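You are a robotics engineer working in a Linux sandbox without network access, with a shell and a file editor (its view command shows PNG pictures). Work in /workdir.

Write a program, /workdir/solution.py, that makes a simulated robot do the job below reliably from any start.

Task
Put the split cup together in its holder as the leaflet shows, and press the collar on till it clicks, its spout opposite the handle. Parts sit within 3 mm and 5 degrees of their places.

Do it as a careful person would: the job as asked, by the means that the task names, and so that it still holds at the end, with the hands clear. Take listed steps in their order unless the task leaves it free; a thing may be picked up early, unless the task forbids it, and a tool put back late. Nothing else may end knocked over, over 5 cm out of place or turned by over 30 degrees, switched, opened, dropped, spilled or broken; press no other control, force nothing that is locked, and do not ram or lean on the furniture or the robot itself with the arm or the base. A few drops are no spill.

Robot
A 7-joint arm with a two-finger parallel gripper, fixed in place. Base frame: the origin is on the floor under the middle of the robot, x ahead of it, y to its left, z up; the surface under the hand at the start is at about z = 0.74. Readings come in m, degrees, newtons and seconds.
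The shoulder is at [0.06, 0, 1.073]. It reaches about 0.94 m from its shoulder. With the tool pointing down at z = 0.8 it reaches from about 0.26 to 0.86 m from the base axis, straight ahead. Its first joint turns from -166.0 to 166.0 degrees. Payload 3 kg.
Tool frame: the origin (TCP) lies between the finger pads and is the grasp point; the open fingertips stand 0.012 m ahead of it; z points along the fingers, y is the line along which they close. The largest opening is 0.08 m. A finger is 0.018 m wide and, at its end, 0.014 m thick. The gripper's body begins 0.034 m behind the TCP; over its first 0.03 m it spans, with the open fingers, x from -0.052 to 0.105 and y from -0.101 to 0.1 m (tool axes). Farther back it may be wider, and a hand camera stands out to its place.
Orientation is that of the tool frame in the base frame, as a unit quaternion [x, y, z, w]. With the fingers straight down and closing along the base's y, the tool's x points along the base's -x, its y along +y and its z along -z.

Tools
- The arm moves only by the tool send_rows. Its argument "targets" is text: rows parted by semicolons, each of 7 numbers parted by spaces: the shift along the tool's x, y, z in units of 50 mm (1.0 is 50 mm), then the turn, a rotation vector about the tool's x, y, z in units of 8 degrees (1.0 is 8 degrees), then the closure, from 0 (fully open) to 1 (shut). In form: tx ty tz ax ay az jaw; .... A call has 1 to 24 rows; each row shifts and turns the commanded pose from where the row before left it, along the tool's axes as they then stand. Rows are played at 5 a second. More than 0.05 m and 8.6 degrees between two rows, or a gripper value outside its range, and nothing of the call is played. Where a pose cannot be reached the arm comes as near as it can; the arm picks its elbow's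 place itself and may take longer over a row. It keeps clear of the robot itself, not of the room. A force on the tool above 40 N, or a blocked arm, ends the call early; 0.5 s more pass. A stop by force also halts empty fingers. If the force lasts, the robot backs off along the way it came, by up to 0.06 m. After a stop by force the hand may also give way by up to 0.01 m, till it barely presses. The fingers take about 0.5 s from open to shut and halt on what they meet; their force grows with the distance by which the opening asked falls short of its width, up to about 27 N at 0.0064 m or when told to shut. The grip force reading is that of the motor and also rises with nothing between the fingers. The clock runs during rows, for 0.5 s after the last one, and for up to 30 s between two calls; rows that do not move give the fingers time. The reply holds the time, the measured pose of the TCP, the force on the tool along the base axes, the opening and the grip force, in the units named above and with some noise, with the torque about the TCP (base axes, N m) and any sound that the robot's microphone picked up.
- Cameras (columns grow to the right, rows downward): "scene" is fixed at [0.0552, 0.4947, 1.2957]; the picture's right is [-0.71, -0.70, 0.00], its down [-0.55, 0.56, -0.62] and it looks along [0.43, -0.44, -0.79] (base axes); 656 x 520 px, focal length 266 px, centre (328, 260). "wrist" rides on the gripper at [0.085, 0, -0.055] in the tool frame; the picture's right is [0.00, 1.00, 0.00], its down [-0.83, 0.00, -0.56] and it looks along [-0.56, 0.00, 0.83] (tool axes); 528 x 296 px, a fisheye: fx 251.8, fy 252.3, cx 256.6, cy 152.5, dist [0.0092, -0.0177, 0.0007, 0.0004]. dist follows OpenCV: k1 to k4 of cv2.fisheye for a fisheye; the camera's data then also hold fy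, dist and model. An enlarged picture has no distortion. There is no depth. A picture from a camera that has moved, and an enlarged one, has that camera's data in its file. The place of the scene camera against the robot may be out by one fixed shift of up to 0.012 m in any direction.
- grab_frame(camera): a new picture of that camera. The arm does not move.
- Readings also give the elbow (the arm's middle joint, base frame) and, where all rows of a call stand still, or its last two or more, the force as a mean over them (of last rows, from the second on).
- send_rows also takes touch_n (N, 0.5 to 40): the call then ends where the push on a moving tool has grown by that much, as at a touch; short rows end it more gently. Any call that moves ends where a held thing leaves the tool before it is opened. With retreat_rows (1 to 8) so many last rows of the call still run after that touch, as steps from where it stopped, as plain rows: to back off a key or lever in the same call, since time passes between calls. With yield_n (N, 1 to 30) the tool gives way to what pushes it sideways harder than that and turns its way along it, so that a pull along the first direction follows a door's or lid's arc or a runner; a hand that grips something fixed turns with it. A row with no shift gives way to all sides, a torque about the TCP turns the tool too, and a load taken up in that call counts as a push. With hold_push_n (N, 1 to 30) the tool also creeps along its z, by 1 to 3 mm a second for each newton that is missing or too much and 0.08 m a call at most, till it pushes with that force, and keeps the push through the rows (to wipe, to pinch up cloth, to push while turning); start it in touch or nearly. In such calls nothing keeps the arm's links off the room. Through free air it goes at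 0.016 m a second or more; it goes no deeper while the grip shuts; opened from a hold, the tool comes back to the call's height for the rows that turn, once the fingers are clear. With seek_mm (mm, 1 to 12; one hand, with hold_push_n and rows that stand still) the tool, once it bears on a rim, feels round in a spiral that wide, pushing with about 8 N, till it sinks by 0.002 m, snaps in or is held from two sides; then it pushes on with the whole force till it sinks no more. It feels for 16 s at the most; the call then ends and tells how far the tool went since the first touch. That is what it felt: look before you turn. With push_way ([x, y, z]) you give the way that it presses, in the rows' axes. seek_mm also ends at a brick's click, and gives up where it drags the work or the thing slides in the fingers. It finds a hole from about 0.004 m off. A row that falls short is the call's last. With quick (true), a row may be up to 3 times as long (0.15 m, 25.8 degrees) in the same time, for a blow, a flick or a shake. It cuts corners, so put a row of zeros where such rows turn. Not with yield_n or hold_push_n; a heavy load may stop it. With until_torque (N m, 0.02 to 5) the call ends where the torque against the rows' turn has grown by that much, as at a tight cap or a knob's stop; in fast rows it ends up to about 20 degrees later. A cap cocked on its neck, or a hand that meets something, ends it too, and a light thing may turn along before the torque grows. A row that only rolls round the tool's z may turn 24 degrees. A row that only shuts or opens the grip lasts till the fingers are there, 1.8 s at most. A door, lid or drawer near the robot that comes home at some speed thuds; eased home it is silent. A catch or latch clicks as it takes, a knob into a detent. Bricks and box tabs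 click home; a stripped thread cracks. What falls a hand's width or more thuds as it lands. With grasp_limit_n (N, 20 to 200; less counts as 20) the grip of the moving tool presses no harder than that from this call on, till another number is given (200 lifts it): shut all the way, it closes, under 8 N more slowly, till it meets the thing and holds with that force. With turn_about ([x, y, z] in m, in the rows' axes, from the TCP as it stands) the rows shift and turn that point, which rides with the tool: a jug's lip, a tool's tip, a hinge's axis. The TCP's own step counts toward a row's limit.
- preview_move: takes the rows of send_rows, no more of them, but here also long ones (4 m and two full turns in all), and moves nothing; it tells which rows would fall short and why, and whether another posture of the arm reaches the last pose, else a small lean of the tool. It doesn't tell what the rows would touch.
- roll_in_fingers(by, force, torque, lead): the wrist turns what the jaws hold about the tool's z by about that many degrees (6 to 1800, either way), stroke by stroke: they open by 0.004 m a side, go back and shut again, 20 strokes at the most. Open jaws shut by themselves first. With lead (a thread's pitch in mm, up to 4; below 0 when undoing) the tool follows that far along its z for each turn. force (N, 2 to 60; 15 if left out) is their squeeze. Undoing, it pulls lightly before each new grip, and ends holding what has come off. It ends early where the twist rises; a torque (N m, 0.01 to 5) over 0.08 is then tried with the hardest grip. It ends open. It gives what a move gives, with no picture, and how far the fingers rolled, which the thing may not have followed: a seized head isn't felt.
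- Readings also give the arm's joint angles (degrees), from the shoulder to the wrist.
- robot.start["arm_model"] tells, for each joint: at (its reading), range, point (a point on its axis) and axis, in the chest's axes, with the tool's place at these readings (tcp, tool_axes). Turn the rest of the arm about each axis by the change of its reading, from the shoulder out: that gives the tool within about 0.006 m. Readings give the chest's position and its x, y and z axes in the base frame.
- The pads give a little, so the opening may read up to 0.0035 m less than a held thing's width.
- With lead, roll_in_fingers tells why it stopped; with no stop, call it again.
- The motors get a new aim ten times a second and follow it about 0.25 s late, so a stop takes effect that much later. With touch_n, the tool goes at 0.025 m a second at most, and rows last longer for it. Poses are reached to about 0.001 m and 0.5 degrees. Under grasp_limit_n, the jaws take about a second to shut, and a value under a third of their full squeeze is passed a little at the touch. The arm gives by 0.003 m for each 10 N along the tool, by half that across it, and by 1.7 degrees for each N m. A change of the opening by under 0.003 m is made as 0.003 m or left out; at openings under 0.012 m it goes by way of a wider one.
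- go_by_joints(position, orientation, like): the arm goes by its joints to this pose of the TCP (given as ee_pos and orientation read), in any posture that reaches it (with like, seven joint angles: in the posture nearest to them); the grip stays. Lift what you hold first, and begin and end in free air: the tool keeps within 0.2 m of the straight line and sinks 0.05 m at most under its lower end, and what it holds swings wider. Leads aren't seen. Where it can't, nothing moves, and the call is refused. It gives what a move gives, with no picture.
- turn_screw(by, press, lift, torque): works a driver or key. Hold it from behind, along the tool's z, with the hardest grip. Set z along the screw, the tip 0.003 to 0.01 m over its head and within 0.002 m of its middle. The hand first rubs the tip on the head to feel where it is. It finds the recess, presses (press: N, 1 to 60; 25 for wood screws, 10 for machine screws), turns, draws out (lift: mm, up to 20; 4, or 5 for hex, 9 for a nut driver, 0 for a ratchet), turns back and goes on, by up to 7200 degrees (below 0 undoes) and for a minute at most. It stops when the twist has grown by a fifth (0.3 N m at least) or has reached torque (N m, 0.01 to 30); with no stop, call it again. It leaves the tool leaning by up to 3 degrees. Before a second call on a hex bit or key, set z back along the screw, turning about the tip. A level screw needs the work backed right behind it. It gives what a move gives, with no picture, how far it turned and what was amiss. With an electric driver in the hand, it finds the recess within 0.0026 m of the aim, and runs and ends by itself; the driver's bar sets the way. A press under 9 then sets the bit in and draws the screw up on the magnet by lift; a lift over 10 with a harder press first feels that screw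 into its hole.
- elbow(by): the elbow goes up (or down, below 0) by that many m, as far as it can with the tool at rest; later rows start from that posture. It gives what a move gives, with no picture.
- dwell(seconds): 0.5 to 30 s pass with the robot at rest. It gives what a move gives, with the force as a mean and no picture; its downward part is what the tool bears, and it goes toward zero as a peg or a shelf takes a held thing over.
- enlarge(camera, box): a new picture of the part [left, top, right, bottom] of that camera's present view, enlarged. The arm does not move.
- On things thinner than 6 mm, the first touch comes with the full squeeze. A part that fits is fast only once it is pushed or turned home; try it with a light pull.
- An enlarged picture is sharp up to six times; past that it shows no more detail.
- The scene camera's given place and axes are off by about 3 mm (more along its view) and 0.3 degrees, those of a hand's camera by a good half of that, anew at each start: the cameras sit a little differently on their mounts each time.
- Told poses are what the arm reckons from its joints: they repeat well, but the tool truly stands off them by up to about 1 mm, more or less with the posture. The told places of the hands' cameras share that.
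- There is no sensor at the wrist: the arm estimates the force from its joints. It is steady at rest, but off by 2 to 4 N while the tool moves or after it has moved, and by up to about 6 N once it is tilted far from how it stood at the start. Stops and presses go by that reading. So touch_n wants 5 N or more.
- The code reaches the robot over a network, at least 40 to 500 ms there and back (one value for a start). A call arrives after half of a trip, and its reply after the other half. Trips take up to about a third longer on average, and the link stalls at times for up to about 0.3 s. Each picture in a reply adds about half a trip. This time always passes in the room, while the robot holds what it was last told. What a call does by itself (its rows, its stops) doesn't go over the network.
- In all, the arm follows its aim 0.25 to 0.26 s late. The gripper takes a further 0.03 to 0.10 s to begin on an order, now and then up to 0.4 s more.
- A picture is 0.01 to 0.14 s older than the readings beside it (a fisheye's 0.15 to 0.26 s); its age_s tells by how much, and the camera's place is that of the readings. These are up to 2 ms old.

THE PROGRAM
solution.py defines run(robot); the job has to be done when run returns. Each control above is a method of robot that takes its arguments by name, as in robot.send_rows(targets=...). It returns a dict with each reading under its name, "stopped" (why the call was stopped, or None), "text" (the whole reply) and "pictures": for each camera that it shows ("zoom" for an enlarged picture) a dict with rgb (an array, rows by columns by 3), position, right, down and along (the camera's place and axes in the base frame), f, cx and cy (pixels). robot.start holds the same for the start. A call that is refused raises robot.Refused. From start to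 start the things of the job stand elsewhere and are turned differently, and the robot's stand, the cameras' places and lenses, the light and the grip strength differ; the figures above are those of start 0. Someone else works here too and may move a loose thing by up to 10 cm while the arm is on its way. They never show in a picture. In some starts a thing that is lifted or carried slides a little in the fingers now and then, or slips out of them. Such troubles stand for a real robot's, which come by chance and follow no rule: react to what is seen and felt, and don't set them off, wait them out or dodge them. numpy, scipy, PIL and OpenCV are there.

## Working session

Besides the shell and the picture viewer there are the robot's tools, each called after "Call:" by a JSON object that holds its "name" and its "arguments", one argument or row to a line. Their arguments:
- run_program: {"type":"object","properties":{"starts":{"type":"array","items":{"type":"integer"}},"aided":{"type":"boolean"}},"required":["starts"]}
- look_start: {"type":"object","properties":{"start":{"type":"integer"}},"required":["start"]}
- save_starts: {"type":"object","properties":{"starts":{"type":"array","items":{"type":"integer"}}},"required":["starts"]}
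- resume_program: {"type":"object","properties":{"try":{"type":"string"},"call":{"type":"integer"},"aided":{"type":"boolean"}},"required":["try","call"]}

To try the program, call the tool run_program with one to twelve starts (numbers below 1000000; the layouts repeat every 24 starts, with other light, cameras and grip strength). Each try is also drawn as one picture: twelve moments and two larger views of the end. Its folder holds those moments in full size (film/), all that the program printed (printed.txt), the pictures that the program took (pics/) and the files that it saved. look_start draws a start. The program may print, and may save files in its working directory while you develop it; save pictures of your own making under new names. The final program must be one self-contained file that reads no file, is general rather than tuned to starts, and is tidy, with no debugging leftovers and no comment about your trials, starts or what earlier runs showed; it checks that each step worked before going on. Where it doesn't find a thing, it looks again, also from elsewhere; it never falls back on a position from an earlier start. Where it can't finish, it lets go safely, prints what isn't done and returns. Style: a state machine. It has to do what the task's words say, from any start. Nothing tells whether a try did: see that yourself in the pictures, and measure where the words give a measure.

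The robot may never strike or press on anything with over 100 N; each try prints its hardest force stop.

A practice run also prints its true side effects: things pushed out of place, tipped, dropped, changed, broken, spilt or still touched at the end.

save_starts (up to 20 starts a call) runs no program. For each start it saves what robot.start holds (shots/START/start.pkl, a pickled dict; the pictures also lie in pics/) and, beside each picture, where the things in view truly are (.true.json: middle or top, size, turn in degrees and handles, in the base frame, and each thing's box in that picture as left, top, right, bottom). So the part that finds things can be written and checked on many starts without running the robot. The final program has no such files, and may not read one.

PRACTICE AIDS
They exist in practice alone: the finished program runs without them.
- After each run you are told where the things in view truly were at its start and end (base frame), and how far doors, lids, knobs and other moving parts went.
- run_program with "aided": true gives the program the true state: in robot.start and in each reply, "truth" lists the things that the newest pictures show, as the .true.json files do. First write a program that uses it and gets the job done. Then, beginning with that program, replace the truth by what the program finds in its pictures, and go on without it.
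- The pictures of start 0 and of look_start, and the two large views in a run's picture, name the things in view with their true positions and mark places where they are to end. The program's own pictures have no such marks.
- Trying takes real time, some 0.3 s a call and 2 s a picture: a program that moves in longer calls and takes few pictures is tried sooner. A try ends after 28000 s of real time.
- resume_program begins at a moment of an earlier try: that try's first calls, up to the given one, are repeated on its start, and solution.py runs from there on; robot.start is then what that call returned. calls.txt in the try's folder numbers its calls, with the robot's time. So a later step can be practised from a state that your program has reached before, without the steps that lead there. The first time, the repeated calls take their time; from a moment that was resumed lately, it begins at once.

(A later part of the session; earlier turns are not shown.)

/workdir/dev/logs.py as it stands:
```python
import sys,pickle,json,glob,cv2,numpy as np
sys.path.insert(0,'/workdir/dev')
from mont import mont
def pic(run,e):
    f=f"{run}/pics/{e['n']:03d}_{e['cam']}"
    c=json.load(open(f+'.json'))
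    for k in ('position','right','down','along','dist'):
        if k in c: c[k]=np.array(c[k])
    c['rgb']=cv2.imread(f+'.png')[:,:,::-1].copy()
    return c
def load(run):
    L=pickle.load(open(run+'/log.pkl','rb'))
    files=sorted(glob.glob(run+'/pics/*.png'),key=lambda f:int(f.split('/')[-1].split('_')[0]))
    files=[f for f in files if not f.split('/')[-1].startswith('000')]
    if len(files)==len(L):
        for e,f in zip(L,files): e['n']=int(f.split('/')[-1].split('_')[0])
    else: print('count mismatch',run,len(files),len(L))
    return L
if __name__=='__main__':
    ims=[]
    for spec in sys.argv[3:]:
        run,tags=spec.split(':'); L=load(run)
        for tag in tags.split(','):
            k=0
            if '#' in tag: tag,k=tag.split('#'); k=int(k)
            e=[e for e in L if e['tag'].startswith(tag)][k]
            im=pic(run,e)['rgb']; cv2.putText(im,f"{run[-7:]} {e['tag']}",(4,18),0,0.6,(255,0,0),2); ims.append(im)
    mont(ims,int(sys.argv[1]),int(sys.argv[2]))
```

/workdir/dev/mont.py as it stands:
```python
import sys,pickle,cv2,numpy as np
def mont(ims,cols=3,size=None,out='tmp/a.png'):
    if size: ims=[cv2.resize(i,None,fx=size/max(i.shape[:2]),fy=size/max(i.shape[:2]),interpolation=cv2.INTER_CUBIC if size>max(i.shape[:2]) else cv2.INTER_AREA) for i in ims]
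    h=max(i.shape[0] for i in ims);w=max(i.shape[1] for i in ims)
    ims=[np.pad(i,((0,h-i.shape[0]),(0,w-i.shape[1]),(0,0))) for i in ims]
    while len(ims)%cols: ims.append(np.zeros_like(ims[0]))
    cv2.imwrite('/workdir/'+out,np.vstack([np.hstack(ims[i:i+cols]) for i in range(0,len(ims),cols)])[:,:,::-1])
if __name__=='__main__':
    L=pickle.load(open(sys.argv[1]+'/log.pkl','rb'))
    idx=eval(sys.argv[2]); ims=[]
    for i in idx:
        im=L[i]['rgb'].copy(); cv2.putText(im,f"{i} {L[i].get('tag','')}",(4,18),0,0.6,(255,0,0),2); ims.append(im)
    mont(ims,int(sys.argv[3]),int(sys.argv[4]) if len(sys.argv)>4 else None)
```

Call:
{"name": "run_program", "arguments": {
  "starts": [0,2,3,6,7,9,11,12,14,18,20,22]
}}

```text
start 0: the program ran to its end; ended at 236 s after 158 calls; force stops 0; side effects: none; picture: runs/035_start0/film.png
truly, at the start (base frame, m): short divider middle [0.355, 0.499, 0.775], turned -53.0 degrees; medium divider middle [0.279, 0.44, 0.775], turned -53.0 degrees; long divider middle [0.381, 0.518, 0.775], turned -53.0 degrees; medium divider middle [0.33, 0.479, 0.775], turned -53.0 degrees; short divider middle [0.304, 0.46, 0.775], turned -53.0 degrees; slide-in handle middle [0.503, 0.245, 0.756], turned -30.0 degrees; spout collar middle [0.593, 0.287, 0.752], turned -47.0 degrees; split cup body middle [0.457, 0.373, 0.777], turned -45.0 degrees; slotted block middle [0.33, 0.479, 0.751], turned -53.0 degrees; split cup leaflet middle [0.648, 0.547, 0.873], turned -39.0 degrees; drip tray middle [0.182, 0.67, 0.747], turned -45.0 degrees; pouring strainer middle [0.058, 0.546, 0.757], turned -45.0 degrees
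truly, at the end (base frame, m): short divider middle [0.431, 0.351, 0.779], turned -44.0 degrees; medium divider middle [0.466, 0.388, 0.779], turned -44.0 degrees; long divider middle [0.454, 0.376, 0.779], turned -44.0 degrees; medium divider middle [0.442, 0.365, 0.779], turned -45.0 degrees; short divider middle [0.478, 0.401, 0.779], turned -44.0 degrees; slide-in handle middle [0.505, 0.247, 0.748], turned -84.0 degrees; spout collar middle [0.594, 0.288, 0.752], turned -47.0 degrees; split cup body middle [0.457, 0.374, 0.777], turned -44.0 degrees; slotted block middle [0.33, 0.48, 0.751], turned -53.0 degrees; split cup leaflet middle [0.648, 0.547, 0.873], turned -39.0 degrees
   cup [454.6, 376.1] -44.49 mount [-0.1, -0.4, 0.6] END t235 calls 158

start 2: the program ran to its end; ended at 232 s after 159 calls; force stops 0; side effects: none; picture: runs/035_start2/film.png
truly, at the start (base frame, m): short divider middle [0.521, 0.583, 0.775], turned -17.0 degrees; medium divider middle [0.492, 0.491, 0.775], turned -17.0 degrees; long divider middle [0.53, 0.613, 0.775], turned -17.0 degrees; medium divider middle [0.511, 0.552, 0.775], turned -17.0 degrees; short divider middle [0.502, 0.522, 0.775], turned -17.0 degrees; slide-in handle middle [0.617, 0.28, 0.756], turned 173.0 degrees; spout collar middle [0.788, 0.325, 0.752], turned -160.0 degrees; split cup body middle [0.669, 0.444, 0.777], turned -45.0 degrees; slotted block middle [0.511, 0.552, 0.751], turned -17.0 degrees
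truly, at the end (base frame, m): short divider middle [0.642, 0.422, 0.779], turned 134.0 degrees; medium divider middle [0.678, 0.458, 0.779], turned 134.0 degrees; long divider middle [0.667, 0.446, 0.779], turned 134.0 degrees; medium divider middle [0.655, 0.433, 0.779], turned 134.0 degrees; short divider middle [0.691, 0.47, 0.779], turned 134.0 degrees; slide-in handle middle [0.637, 0.304, 0.756], turned -157.0 degrees; spout collar middle [0.788, 0.325, 0.752], turned -160.0 degrees; split cup body middle [0.669, 0.443, 0.777], turned -46.0 degrees; slotted block middle [0.511, 0.552, 0.751], turned -18.0 degrees; split cup leaflet middle [0.852, 0.645, 0.873], turned -62.0 degrees
   cup [665.4, 447.3] -45.68 mount [0.3, 0.9, 0.4] END t231 calls 159

start 3: the program ran to its end; ended at 235 s after 157 calls; force stops 0; side effects: none; picture: runs/035_start3/film.png
truly, at the start (base frame, m): short divider middle [0.44, 0.585, 0.775], turned -22.0 degrees; medium divider middle [0.403, 0.497, 0.775], turned -22.0 degrees; long divider middle [0.452, 0.615, 0.775], turned -22.0 degrees; medium divider middle [0.428, 0.556, 0.775], turned -22.0 degrees; short divider middle [0.415, 0.526, 0.775], turned -22.0 degrees; slide-in handle middle [0.516, 0.192, 0.756], turned -122.0 degrees; spout collar middle [0.707, 0.307, 0.752], turned -117.0 degrees
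truly, at the end (base frame, m): short divider middle [0.585, 0.434, 0.779], turned 135.0 degrees; medium divider middle [0.573, 0.423, 0.779], turned 135.0 degrees; long divider middle [0.56, 0.411, 0.779], turned 135.0 degrees; medium divider middle [0.548, 0.399, 0.779], turned 135.0 degrees; short divider middle [0.537, 0.387, 0.779], turned 136.0 degrees; slide-in handle middle [0.52, 0.197, 0.756], turned -120.0 degrees; spout collar middle [0.707, 0.307, 0.752], turned -117.0 degrees; split cup body middle [0.563, 0.408, 0.777], turned -45.0 degrees; slotted block middle [0.428, 0.556, 0.751], turned -22.0 degrees; split cup leaflet middle [0.713, 0.599, 0.873], turned -41.0 degrees
   cup [560.5, 411.0] -44.79 mount [0.7, -0.9, -1.3] END t235 calls 157

start 6: the program ran to its end; ended at 243 s after 162 calls; force stops 0; side effects: none; picture: runs/035_start6/film.png
truly, at the start (base frame, m): short divider middle [0.499, 0.544, 0.775], turned -38.0 degrees; medium divider middle [0.44, 0.469, 0.775], turned -38.0 degrees; long divider middle [0.519, 0.569, 0.775], turned -38.0 degrees; medium divider middle [0.479, 0.519, 0.775], turned -38.0 degrees; short divider middle [0.459, 0.494, 0.775], turned -38.0 degrees; slide-in handle middle [0.738, 0.199, 0.756], turned -117.0 degrees; spout collar middle [0.801, 0.318, 0.752], turned -158.0 degrees
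truly, at the end (base frame, m): short divider middle [0.643, 0.423, 0.779], turned 135.0 degrees; medium divider middle [0.678, 0.46, 0.779], turned 135.0 degrees; long divider middle [0.667, 0.447, 0.779], turned 135.0 degrees; medium divider middle [0.654, 0.435, 0.779], turned 135.0 degrees; short divider middle [0.69, 0.472, 0.779], turned 135.0 degrees; slide-in handle middle [0.729, 0.295, 0.756], turned -73.0 degrees; spout collar middle [0.801, 0.318, 0.752], turned -158.0 degrees; split cup body middle [0.67, 0.444, 0.777], turned -45.0 degrees; slotted block middle [0.48, 0.519, 0.751], turned -38.0 degrees
   cup [665.9, 448.3] -45.17 mount [0.7, -0.6, 3.8] END t243 calls 162

start 7: the program ran to its end; ended at 306 s after 195 calls; force stops 0; side effects: none; picture: runs/035_start7/film.png
truly, at the start (base frame, m): short divider middle [0.466, 0.462, 0.775], turned -80.0 degrees; medium divider middle [0.372, 0.445, 0.775], turned -80.0 degrees; long divider middle [0.498, 0.468, 0.775], turned -80.0 degrees; medium divider middle [0.435, 0.457, 0.775], turned -80.0 degrees; short divider middle [0.403, 0.451, 0.775], turned -80.0 degrees; slide-in handle middle [0.419, 0.151, 0.756], turned -106.0 degrees; spout collar middle [0.586, 0.122, 0.752], turned 61.0 degrees; split cup body middle [0.528, 0.302, 0.777], turned -45.0 degrees
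truly, at the end (base frame, m): short divider middle [0.501, 0.281, 0.779], turned -44.0 degrees; medium divider middle [0.512, 0.293, 0.779], turned -45.0 degrees; long divider middle [0.524, 0.305, 0.779], turned -45.0 degrees; medium divider middle [0.537, 0.317, 0.779], turned -45.0 degrees; short divider middle [0.549, 0.329, 0.779], turned -45.0 degrees; slide-in handle middle [0.579, 0.252, 0.782], turned -45.0 degrees; spout collar middle [0.585, 0.167, 0.752], turned 34.0 degrees; split cup body middle [0.527, 0.302, 0.777], turned -45.0 degrees; slotted block middle [0.436, 0.457, 0.751], turned -80.0 degrees
   cup [525.0, 305.4] -44.47 mount [1.6, 0.9, 1.6] END t306 calls 195

start 9: the program ran to its end; ended at 238 s after 154 calls; force stops 0; side effects: none; picture: runs/035_start9/film.png
truly, at the start (base frame, m): short divider middle [0.549, 0.558, 0.775], turned -80.0 degrees; medium divider middle [0.454, 0.542, 0.775], turned -80.0 degrees; long divider middle [0.58, 0.564, 0.775], turned -80.0 degrees; medium divider middle [0.517, 0.553, 0.775], turned -80.0 degrees; short divider middle [0.486, 0.547, 0.775], turned -80.0 degrees; slide-in handle middle [0.495, 0.366, 0.756], turned 91.0 degrees; spout collar middle [0.663, 0.202, 0.752], turned -26.0 degrees; pouring strainer middle [0.235, 0.581, 0.757], turned -45.0 degrees; slotted block middle [0.517, 0.553, 0.751], turned -80.0 degrees; drip tray middle [0.359, 0.705, 0.747], turned -45.0 degrees
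truly, at the end (base frame, m): short divider middle [0.656, 0.436, 0.779], turned -45.0 degrees; medium divider middle [0.642, 0.424, 0.779], turned -45.0 degrees; long divider middle [0.631, 0.411, 0.779], turned -45.0 degrees; medium divider middle [0.619, 0.4, 0.779], turned -45.0 degrees; short divider middle [0.608, 0.387, 0.779], turned -45.0 degrees; slide-in handle middle [0.487, 0.351, 0.748], turned 145.0 degrees; spout collar middle [0.663, 0.202, 0.752], turned -26.0 degrees; split cup body middle [0.634, 0.409, 0.777], turned -45.0 degrees; slotted block middle [0.517, 0.553, 0.751], turned -80.0 degrees; split cup leaflet middle [0.83, 0.575, 0.873], turned -35.0 degrees
   cup [630.4, 412.3] -44.64 mount [1.0, -0.7, 0.1] END t237 calls 154

start 11: the program ran to its end; ended at 324 s after 199 calls; force stops 0; side effects: none; picture: runs/035_start11/film.png
truly, at the start (base frame, m): short divider middle [0.345, 0.526, 0.775], turned -10.0 degrees; medium divider middle [0.329, 0.431, 0.775], turned -10.0 degrees; long divider middle [0.351, 0.557, 0.775], turned -10.0 degrees; medium divider middle [0.34, 0.494, 0.775], turned -10.0 degrees; short divider middle [0.335, 0.463, 0.775], turned -10.0 degrees; slide-in handle middle [0.571, 0.271, 0.756], turned -83.0 degrees; spout collar middle [0.688, 0.353, 0.752], turned 135.0 degrees; split cup body middle [0.528, 0.444, 0.777], turned -45.0 degrees; slotted block middle [0.34, 0.494, 0.751], turned -10.0 degrees
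truly, at the end (base frame, m): short divider middle [0.501, 0.423, 0.779], turned 135.0 degrees; medium divider middle [0.537, 0.459, 0.779], turned 135.0 degrees; long divider middle [0.524, 0.448, 0.779], turned 135.0 degrees; medium divider middle [0.513, 0.435, 0.779], turned 135.0 degrees; short divider middle [0.548, 0.472, 0.779], turned 135.0 degrees; slide-in handle middle [0.579, 0.393, 0.782], turned -45.0 degrees; spout collar middle [0.689, 0.357, 0.752], turned 106.0 degrees; split cup body middle [0.528, 0.444, 0.777], turned -45.0 degrees; slotted block middle [0.34, 0.494, 0.751], turned -10.0 degrees
   cup [524.5, 447.5] -44.78 mount [1.0, -0.4, -0.8] END t324 calls 199

start 12: the program ran to its end; ended at 270 s after 160 calls; force stops 0; side effects: none; picture: runs/035_start12/film.png
truly, at the start (base frame, m): short divider middle [0.118, 0.65, 0.775], turned 2.0 degrees; medium divider middle [0.121, 0.554, 0.775], turned 2.0 degrees; long divider middle [0.117, 0.682, 0.775], turned 2.0 degrees; medium divider middle [0.119, 0.618, 0.775], turned 2.0 degrees; short divider middle [0.12, 0.586, 0.775], turned 2.0 degrees; slide-in handle middle [0.286, 0.488, 0.756], turned 20.0 degrees; spout collar middle [0.442, 0.605, 0.752], turned -4.0 degrees; slotted block middle [0.119, 0.618, 0.751], turned 2.0 degrees; split cup body middle [0.259, 0.637, 0.777], turned 0.0 degrees; pouring strainer middle [-0.145, 0.477, 0.757], turned 0.0 degrees
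truly, at the end (base frame, m): short divider middle [0.255, 0.603, 0.779], turned -180.0 degrees; medium divider middle [0.254, 0.655, 0.779], turned -180.0 degrees; long divider middle [0.255, 0.637, 0.779], turned -179.0 degrees; medium divider middle [0.255, 0.621, 0.779], turned -179.0 degrees; short divider middle [0.255, 0.672, 0.779], turned -179.0 degrees; slide-in handle middle [0.222, 0.531, 0.756], turned 60.0 degrees; spout collar middle [0.442, 0.605, 0.752], turned -4.0 degrees; split cup body middle [0.259, 0.638, 0.777], turned 1.0 degrees; slotted block middle [0.119, 0.619, 0.751], turned 2.0 degrees; split cup leaflet middle [0.225, 0.908, 0.873], turned 13.0 degrees; pouring strainer middle [-0.145, 0.477, 0.757], turned 0.0 degrees
   cup [253.8, 637.0] 0.4 mount [0.2, -0.8, 2.4] END t270 calls 160

start 14: the program ran to its end; ended at 244 s after 164 calls; force stops 0; side effects: none; picture: runs/035_start14/film.png
truly, at the start (base frame, m): short divider middle [0.413, 0.507, 0.775], turned -35.0 degrees; medium divider middle [0.359, 0.428, 0.775], turned -35.0 degrees; long divider middle [0.432, 0.533, 0.775], turned -35.0 degrees; medium divider middle [0.395, 0.481, 0.775], turned -35.0 degrees; short divider middle [0.377, 0.454, 0.775], turned -35.0 degrees; slide-in handle middle [0.341, 0.303, 0.756], turned -21.0 degrees; spout collar middle [0.614, 0.205, 0.752], turned 178.0 degrees; split cup body middle [0.528, 0.373, 0.777], turned -45.0 degrees; slotted block middle [0.395, 0.481, 0.751], turned -35.0 degrees
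truly, at the end (base frame, m): short divider middle [0.549, 0.401, 0.779], turned 136.0 degrees; medium divider middle [0.538, 0.388, 0.779], turned 136.0 degrees; long divider middle [0.525, 0.376, 0.779], turned 136.0 degrees; medium divider middle [0.513, 0.364, 0.779], turned 136.0 degrees; short divider middle [0.501, 0.352, 0.779], turned 136.0 degrees; slide-in handle middle [0.593, 0.322, 0.756], turned -128.0 degrees; spout collar middle [0.614, 0.205, 0.752], turned 178.0 degrees; split cup body middle [0.528, 0.374, 0.777], turned -44.0 degrees; slotted block middle [0.396, 0.481, 0.751], turned -34.0 degrees; split cup leaflet middle [0.703, 0.573, 0.873], turned -50.0 degrees
   cup [524.4, 376.5] -44.15 mount [-0.1, -1.9, 1.1] END t244 calls 164

start 18: the program ran to its end; ended at 273 s after 179 calls; force stops 0; side effects: none; picture: runs/035_start18/film.png
truly, at the start (base frame, m): short divider middle [0.428, 0.51, 0.775], turned -15.0 degrees; medium divider middle [0.404, 0.417, 0.775], turned -15.0 degrees; long divider middle [0.437, 0.541, 0.775], turned -15.0 degrees; medium divider middle [0.42, 0.479, 0.775], turned -15.0 degrees; short divider middle [0.412, 0.448, 0.775], turned -15.0 degrees; slide-in handle middle [0.501, 0.218, 0.756], turned 145.0 degrees; spout collar middle [0.728, 0.251, 0.752], turned -94.0 degrees; slotted block middle [0.42, 0.479, 0.751], turned -15.0 degrees; split cup body middle [0.598, 0.373, 0.777], turned -45.0 degrees; pouring strainer middle [0.199, 0.546, 0.757], turned -45.0 degrees
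truly, at the end (base frame, m): short divider middle [0.62, 0.4, 0.779], turned 135.0 degrees; medium divider middle [0.607, 0.389, 0.779], turned 135.0 degrees; long divider middle [0.595, 0.377, 0.779], turned 135.0 degrees; medium divider middle [0.584, 0.365, 0.779], turned 135.0 degrees; short divider middle [0.571, 0.353, 0.779], turned 135.0 degrees; slide-in handle middle [0.65, 0.323, 0.782], turned -45.0 degrees; spout collar middle [0.678, 0.3, 0.782], turned -93.0 degrees; split cup body middle [0.598, 0.374, 0.777], turned -45.0 degrees; slotted block middle [0.42, 0.479, 0.751], turned -15.0 degrees; split cup leaflet middle [0.807, 0.531, 0.873], turned -39.0 degrees
   cup [595.2, 376.9] -45.04 mount [-0.4, -0.1, -3.7] END t272 calls 179

start 20: the program ran to its end; ended at 212 s after 121 calls; force stops 0; side effects: none; picture: runs/035_start20/film.png
truly, at the start (base frame, m): short divider middle [-0.006, 0.709, 0.775], turned 6.0 degrees; medium divider middle [0.005, 0.613, 0.775], turned 6.0 degrees; long divider middle [-0.01, 0.741, 0.775], turned 6.0 degrees; medium divider middle [-0.003, 0.677, 0.775], turned 6.0 degrees; short divider middle [0.001, 0.645, 0.775], turned 6.0 degrees; slide-in handle middle [0.183, 0.516, 0.756], turned 23.0 degrees; spout collar middle [0.323, 0.69, 0.752], turned 166.0 degrees; split cup body middle [0.159, 0.687, 0.777], turned 0.0 degrees
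truly, at the end (base frame, m): short divider middle [-0.007, 0.712, 0.775], turned 6.0 degrees; medium divider middle [0.156, 0.704, 0.779], turned 180.0 degrees; long divider middle [0.156, 0.687, 0.779], turned 179.0 degrees; medium divider middle [0.155, 0.67, 0.779], turned 180.0 degrees; short divider middle [0.0, 0.648, 0.775], turned 6.0 degrees; slide-in handle middle [0.183, 0.516, 0.756], turned 23.0 degrees; spout collar middle [0.323, 0.69, 0.752], turned 166.0 degrees; split cup body middle [0.16, 0.687, 0.777], turned -1.0 degrees
Not done: short divider, short divider, handle, collar END t212 calls 121

start 22: the program ran to its end; ended at 337 s after 187 calls; force stops 0; side effects: none; picture: runs/035_start22/film.png
truly, at the start (base frame, m): short divider middle [0.382, 0.447, 0.775], turned -21.0 degrees; medium divider middle [0.349, 0.357, 0.775], turned -21.0 degrees; long divider middle [0.394, 0.477, 0.775], turned -21.0 degrees; medium divider middle [0.371, 0.417, 0.775], turned -21.0 degrees; short divider middle [0.36, 0.387, 0.775], turned -21.0 degrees; slide-in handle middle [0.468, 0.209, 0.756], turned -5.0 degrees; spout collar middle [0.633, 0.244, 0.752], turned 60.0 degrees; pouring strainer middle [0.129, 0.546, 0.757], turned -45.0 degrees; slotted block middle [0.371, 0.417, 0.751], turned -21.0 degrees
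truly, at the end (base frame, m): short divider middle [0.549, 0.399, 0.779], turned 134.0 degrees; medium divider middle [0.537, 0.387, 0.779], turned 134.0 degrees; long divider middle [0.525, 0.376, 0.779], turned 134.0 degrees; medium divider middle [0.513, 0.364, 0.779], turned 134.0 degrees; short divider middle [0.501, 0.352, 0.779], turned 134.0 degrees; slide-in handle middle [0.578, 0.321, 0.782], turned -46.0 degrees; spout collar middle [0.559, 0.324, 0.792], turned 1.0 degrees; split cup body middle [0.528, 0.373, 0.777], turned -46.0 degrees; slotted block middle [0.371, 0.417, 0.751], turned -21.0 degrees
   cup [523.6, 376.1] -45.98 mount [1.0, 0.9, 0.2] END t336 calls 187
```

```bash
cd /workdir; B=$(ls -d runs/* | tail -1 | cut -c6-8); grep -H "DROP" runs/${B}_*/out.txt | cut -c6-; python3 dev/logs.py 4 420 $(for r in runs/${B}_*; do grep -q DROP $r/out.txt && echo "$r:#-1"; done)
```

```text
035_start0/out.txt:   OFF DROP handle 0 4
035_start11/out.txt:   OFF DROP collar 4 24
035_start12/out.txt:   OFF DROP handle 2 7
035_start14/out.txt:   OFF DROP handle 6 9
035_start18/out.txt:   OFF DROP collar 2 9
035_start2/out.txt:   OFF DROP handle 4 22
035_start22/out.txt:   OFF DROP collar 12 17
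035_start3/out.txt:   OFF DROP handle 0 13
035_start6/out.txt:   OFF DROP handle 5 12
035_start7/out.txt:   OFF DROP collar 4 17
035_start9/out.txt:   OFF DROP handle 9 21
```

View /workdir/tmp/a.png

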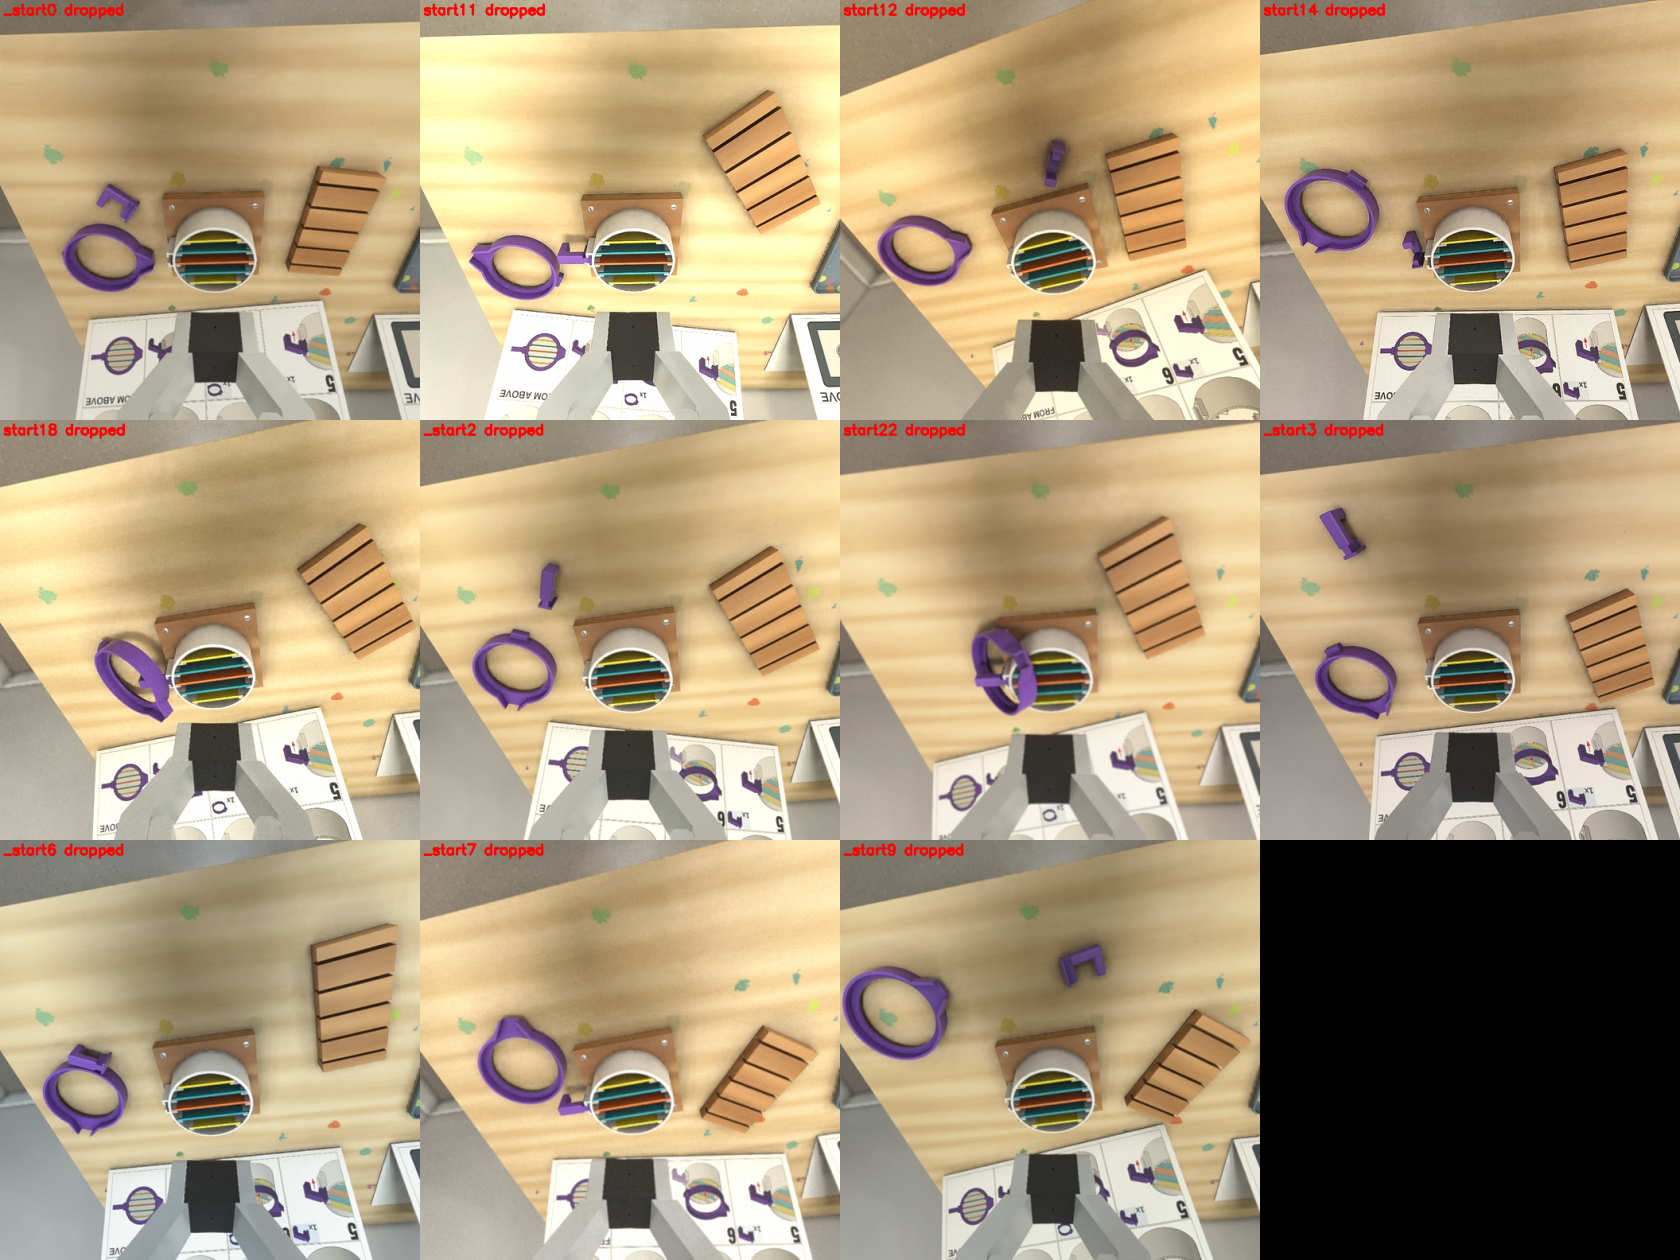

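```bash
cd /workdir; ls runs | tail -5; python3 dev/sum.py 035; cat runs/035_start20/out.txt | head -120
```

```text
035_start22
035_start3
035_start6
035_start7
035_start9
0 FAIL    cup [454.6, 376.1] -44.49 mount [-0.1, -0.4, 0.6] t235  han:faglAR. | han/align#145 OFF DROP handle 0 4 | han/align#145 HEARD thud [-0.2, 0.4, 0.7] | han/align#145 sup 0.21
2 FAIL    cup [665.4, 447.3] -45.68 mount [0.3, 0.9, 0.4] t231  han:faglAR. | lon/lift#23 slid -13.7 | med/lift#72 slid -10.0 | han/align#147 OFF DROP handle 4 22 | han/align#147 HEARD thud [0.2, 0.5, 0.7] | han/align#147 sup 0.00
3 FAIL    cup [560.5, 411.0] -44.79 mount [0.7, -0.9, -1.3] t235  han:faglAR. | han/align#145 OFF DROP handle 0 13 | han/align#145 HEARD thud [-0.2, 0.1, 1.2] | han/align#145 sup 0.00
6 FAIL    cup [665.9, 448.3] -45.17 mount [0.7, -0.6, 3.8] t243  han:faglAR. | han/align#150 OFF DROP handle 5 12 | han/align#150 HEARD thud [1.5, 0.1, 0.8] | han/align#150 sup 0.00
7 FAIL    cup [525.0, 305.4] -44.47 mount [1.6, 0.9, 1.6] t306  han:fagfaglAI. col:faglAR. | col/align#183 OFF DROP collar 4 17 | col/align#183 HEARD thud [0.1, 0.3, -0.2] | col/align#183 sup 0.03
9 FAIL    cup [630.4, 412.3] -44.64 mount [1.0, -0.7, 0.1] t237  han:faglAR. | han/align#141 OFF DROP handle 9 21 | han/align#141 sup 0.00
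11 FAIL    cup [524.5, 447.5] -44.78 mount [1.0, -0.4, -0.8] t324  han:fagfaglAI. col:faglAR. | col/align#185 OFF DROP collar 4 24 | col/align#185 HEARD thud [1.7, -0.6, 0.6] | col/align#185 sup 0.01
12 FAIL    cup [253.8, 637.0] 0.4 mount [0.2, -0.8, 2.4] t270  han:faglAR. | han/align#148 OFF DROP handle 2 7 | han/align#148 HEARD thud [-1.2, -1.2, 0.3] | han/align#148 sup 0.00
14 FAIL    cup [524.4, 376.5] -44.15 mount [-0.1, -1.9, 1.1] t244  han:faglAR. | han/align#152 OFF DROP handle 6 9 | han/align#152 sup 0.00
18 FAIL    cup [595.2, 376.9] -45.04 mount [-0.4, -0.1, -3.7] t272  col:faglAR. | col/align#167 OFF DROP collar 2 9 | col/align#167 sup 0.01
20 FAIL Not done: short divider, short divider, handle, collar t212  sho:fafafafafX
22 FAIL    cup [523.6, 376.1] -45.98 mount [1.0, 0.9, 0.2] t336  col:faglAR. | med/lift#73 slid -13.4 | sho/lift#120 slid -9.9 | han/lift#148 slid -16.2 | col/align#175 OFF DROP collar 12 17 | col/align#175 sup 0.04
get_ready long divider #0 t0
survey long divider #0 t0
gauge long divider #6 t7
   cup [155.6, 687.1] 0.0 mount [-0.7, -0.7, 1.0]
inspect long divider #13 t21
   cup [155.6, 687.0] -0.14 mount [-0.7, -0.7, 1.0]
find long divider #15 t23
   sight upright [-8.0, 737.0, 783.0] 4.0 0.57
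approach long divider #17 t28
   sight upright [-10.0, 741.0, 775.0] -174.0 0.8
   grip [0.0, 0.0, 40.0] 180.0 lean 0.1
grasp long divider #19 t32
   hold [-1.0, 0.0, -0.0, -0.0, -0.1, 0.0] w 0.0025 sup 0.68 ov 30.0
lift long divider #23 t40
   hold [-0.9, -0.0, -0.1, -0.0, -0.1, 0.0] w 0.0025 sup 0.74 ov 29.9
align long divider #26 t44
   hold [-0.9, 0.0, -0.5, 0.0, -0.1, 0.0] w 0.0025 sup 0.76 ov 29.5
insert long divider #30 t51
   mouth [-0.5, 0.5, 1.8]  [0.1, 0.1, 0.0]
   mouth [-0.1, -0.3, 2.1]  [0.1, 0.1, 0.0]
   mouth [0.1, 0.3, -26.5]  [0.1, 0.1, 0.0]
inspect long divider #38 t65
   cup [155.7, 687.1] -0.24 mount [-0.7, -0.7, 1.0]
find medium divider #41 t67
   sight upright [5.0, 614.0, 783.0] 7.0 0.9
approach medium divider #43 t72
   sight upright [3.0, 614.0, 776.0] -174.0 0.85
   grip [0.0, 0.0, 40.0] 180.0 lean 0.0
grasp medium divider #45 t76
   hold [-2.1, 0.0, -0.1, 0.0, -0.1, -0.0] w 0.0025 sup 0.83 ov 29.9
lift medium divider #49 t84
   hold [-2.0, -0.0, -0.3, -0.0, -0.1, 0.0] w 0.0025 sup 0.89 ov 29.7
align medium divider #52 t87
   hold [-2.0, -0.0, -0.5, -0.0, -0.1, -0.0] w 0.0025 sup 0.94 ov 29.5
insert medium divider #56 t94
   mouth [0.2, -0.3, 2.4]  [-0.3, 0.2, -0.1]
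   mouth [0.4, -0.4, -26.5]  [-0.3, 0.2, -0.1]
inspect medium divider #62 t106
   cup [155.8, 687.0] -0.38 mount [-0.7, -0.7, 1.0]
find medium divider #65 t108
   sight upright [-3.0, 679.0, 783.0] 5.0 0.81
approach medium divider #67 t113
   sight upright [-3.0, 678.0, 775.0] -174.0 0.86
   grip [0.0, 0.0, 40.0] 180.0 lean 0.2
grasp medium divider #69 t117
   hold [-1.3, 0.0, -0.3, 0.0, -0.1, -0.0] w 0.0025 sup 0.79 ov 29.7
lift medium divider #73 t124
   hold [-1.3, -0.0, -0.3, -0.0, -0.1, -0.0] w 0.0025 sup 0.92 ov 29.7
align medium divider #76 t128
   hold [-1.3, -0.0, -0.5, -0.0, -0.1, -0.0] w 0.0025 sup 0.92 ov 29.5
insert medium divider #80 t136
   mouth [-0.4, -0.3, 2.6]  [0.1, 0.1, -0.1]
   mouth [-0.7, -0.1, -26.6]  [0.1, 0.1, -0.1]
inspect medium divider #86 t147
   cup [156.2, 686.4] -0.68 mount [-0.7, -0.7, 1.0]
find short divider #89 t149
   sight upright [-5.0, 709.0, 783.0] 5.0 0.85
approach short divider #91 t154
   sight upright [-1.0, 651.0, 775.0] -174.0 0.55
   grip [0.0, 0.0, 40.0] 180.0 lean 0.2
find short divider #93 t158
   sight upright [-5.0, 709.0, 783.0] 5.0 0.86
approach short divider #96 t164
   sight upright [-1.0, 650.0, 775.0] -174.0 0.55
   grip [0.0, 0.0, 40.0] 180.0 lean 0.2
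find short divider #98 t168
   sight upright [2.0, 646.0, 783.0] 5.0 0.7
approach short divider #101 t175
   sight upright [-7.0, 715.0, 775.0] 2.0 0.56
   grip [0.0, 0.0, 40.0] 180.0 lean 0.2
find short divider #103 t178
   sight upright [2.0, 646.0, 783.0] 5.0 0.7
approach short divider #106 t184
   sight upright [-7.0, 711.0, 775.0] 8.0 0.48
   grip [0.0, 0.0, 40.0] 180.0 lean 0.2
find short divider #108 t188
give_up short divider #121 t212
Not done: short divider, short divider, handle, collar
END t212 calls 121
```

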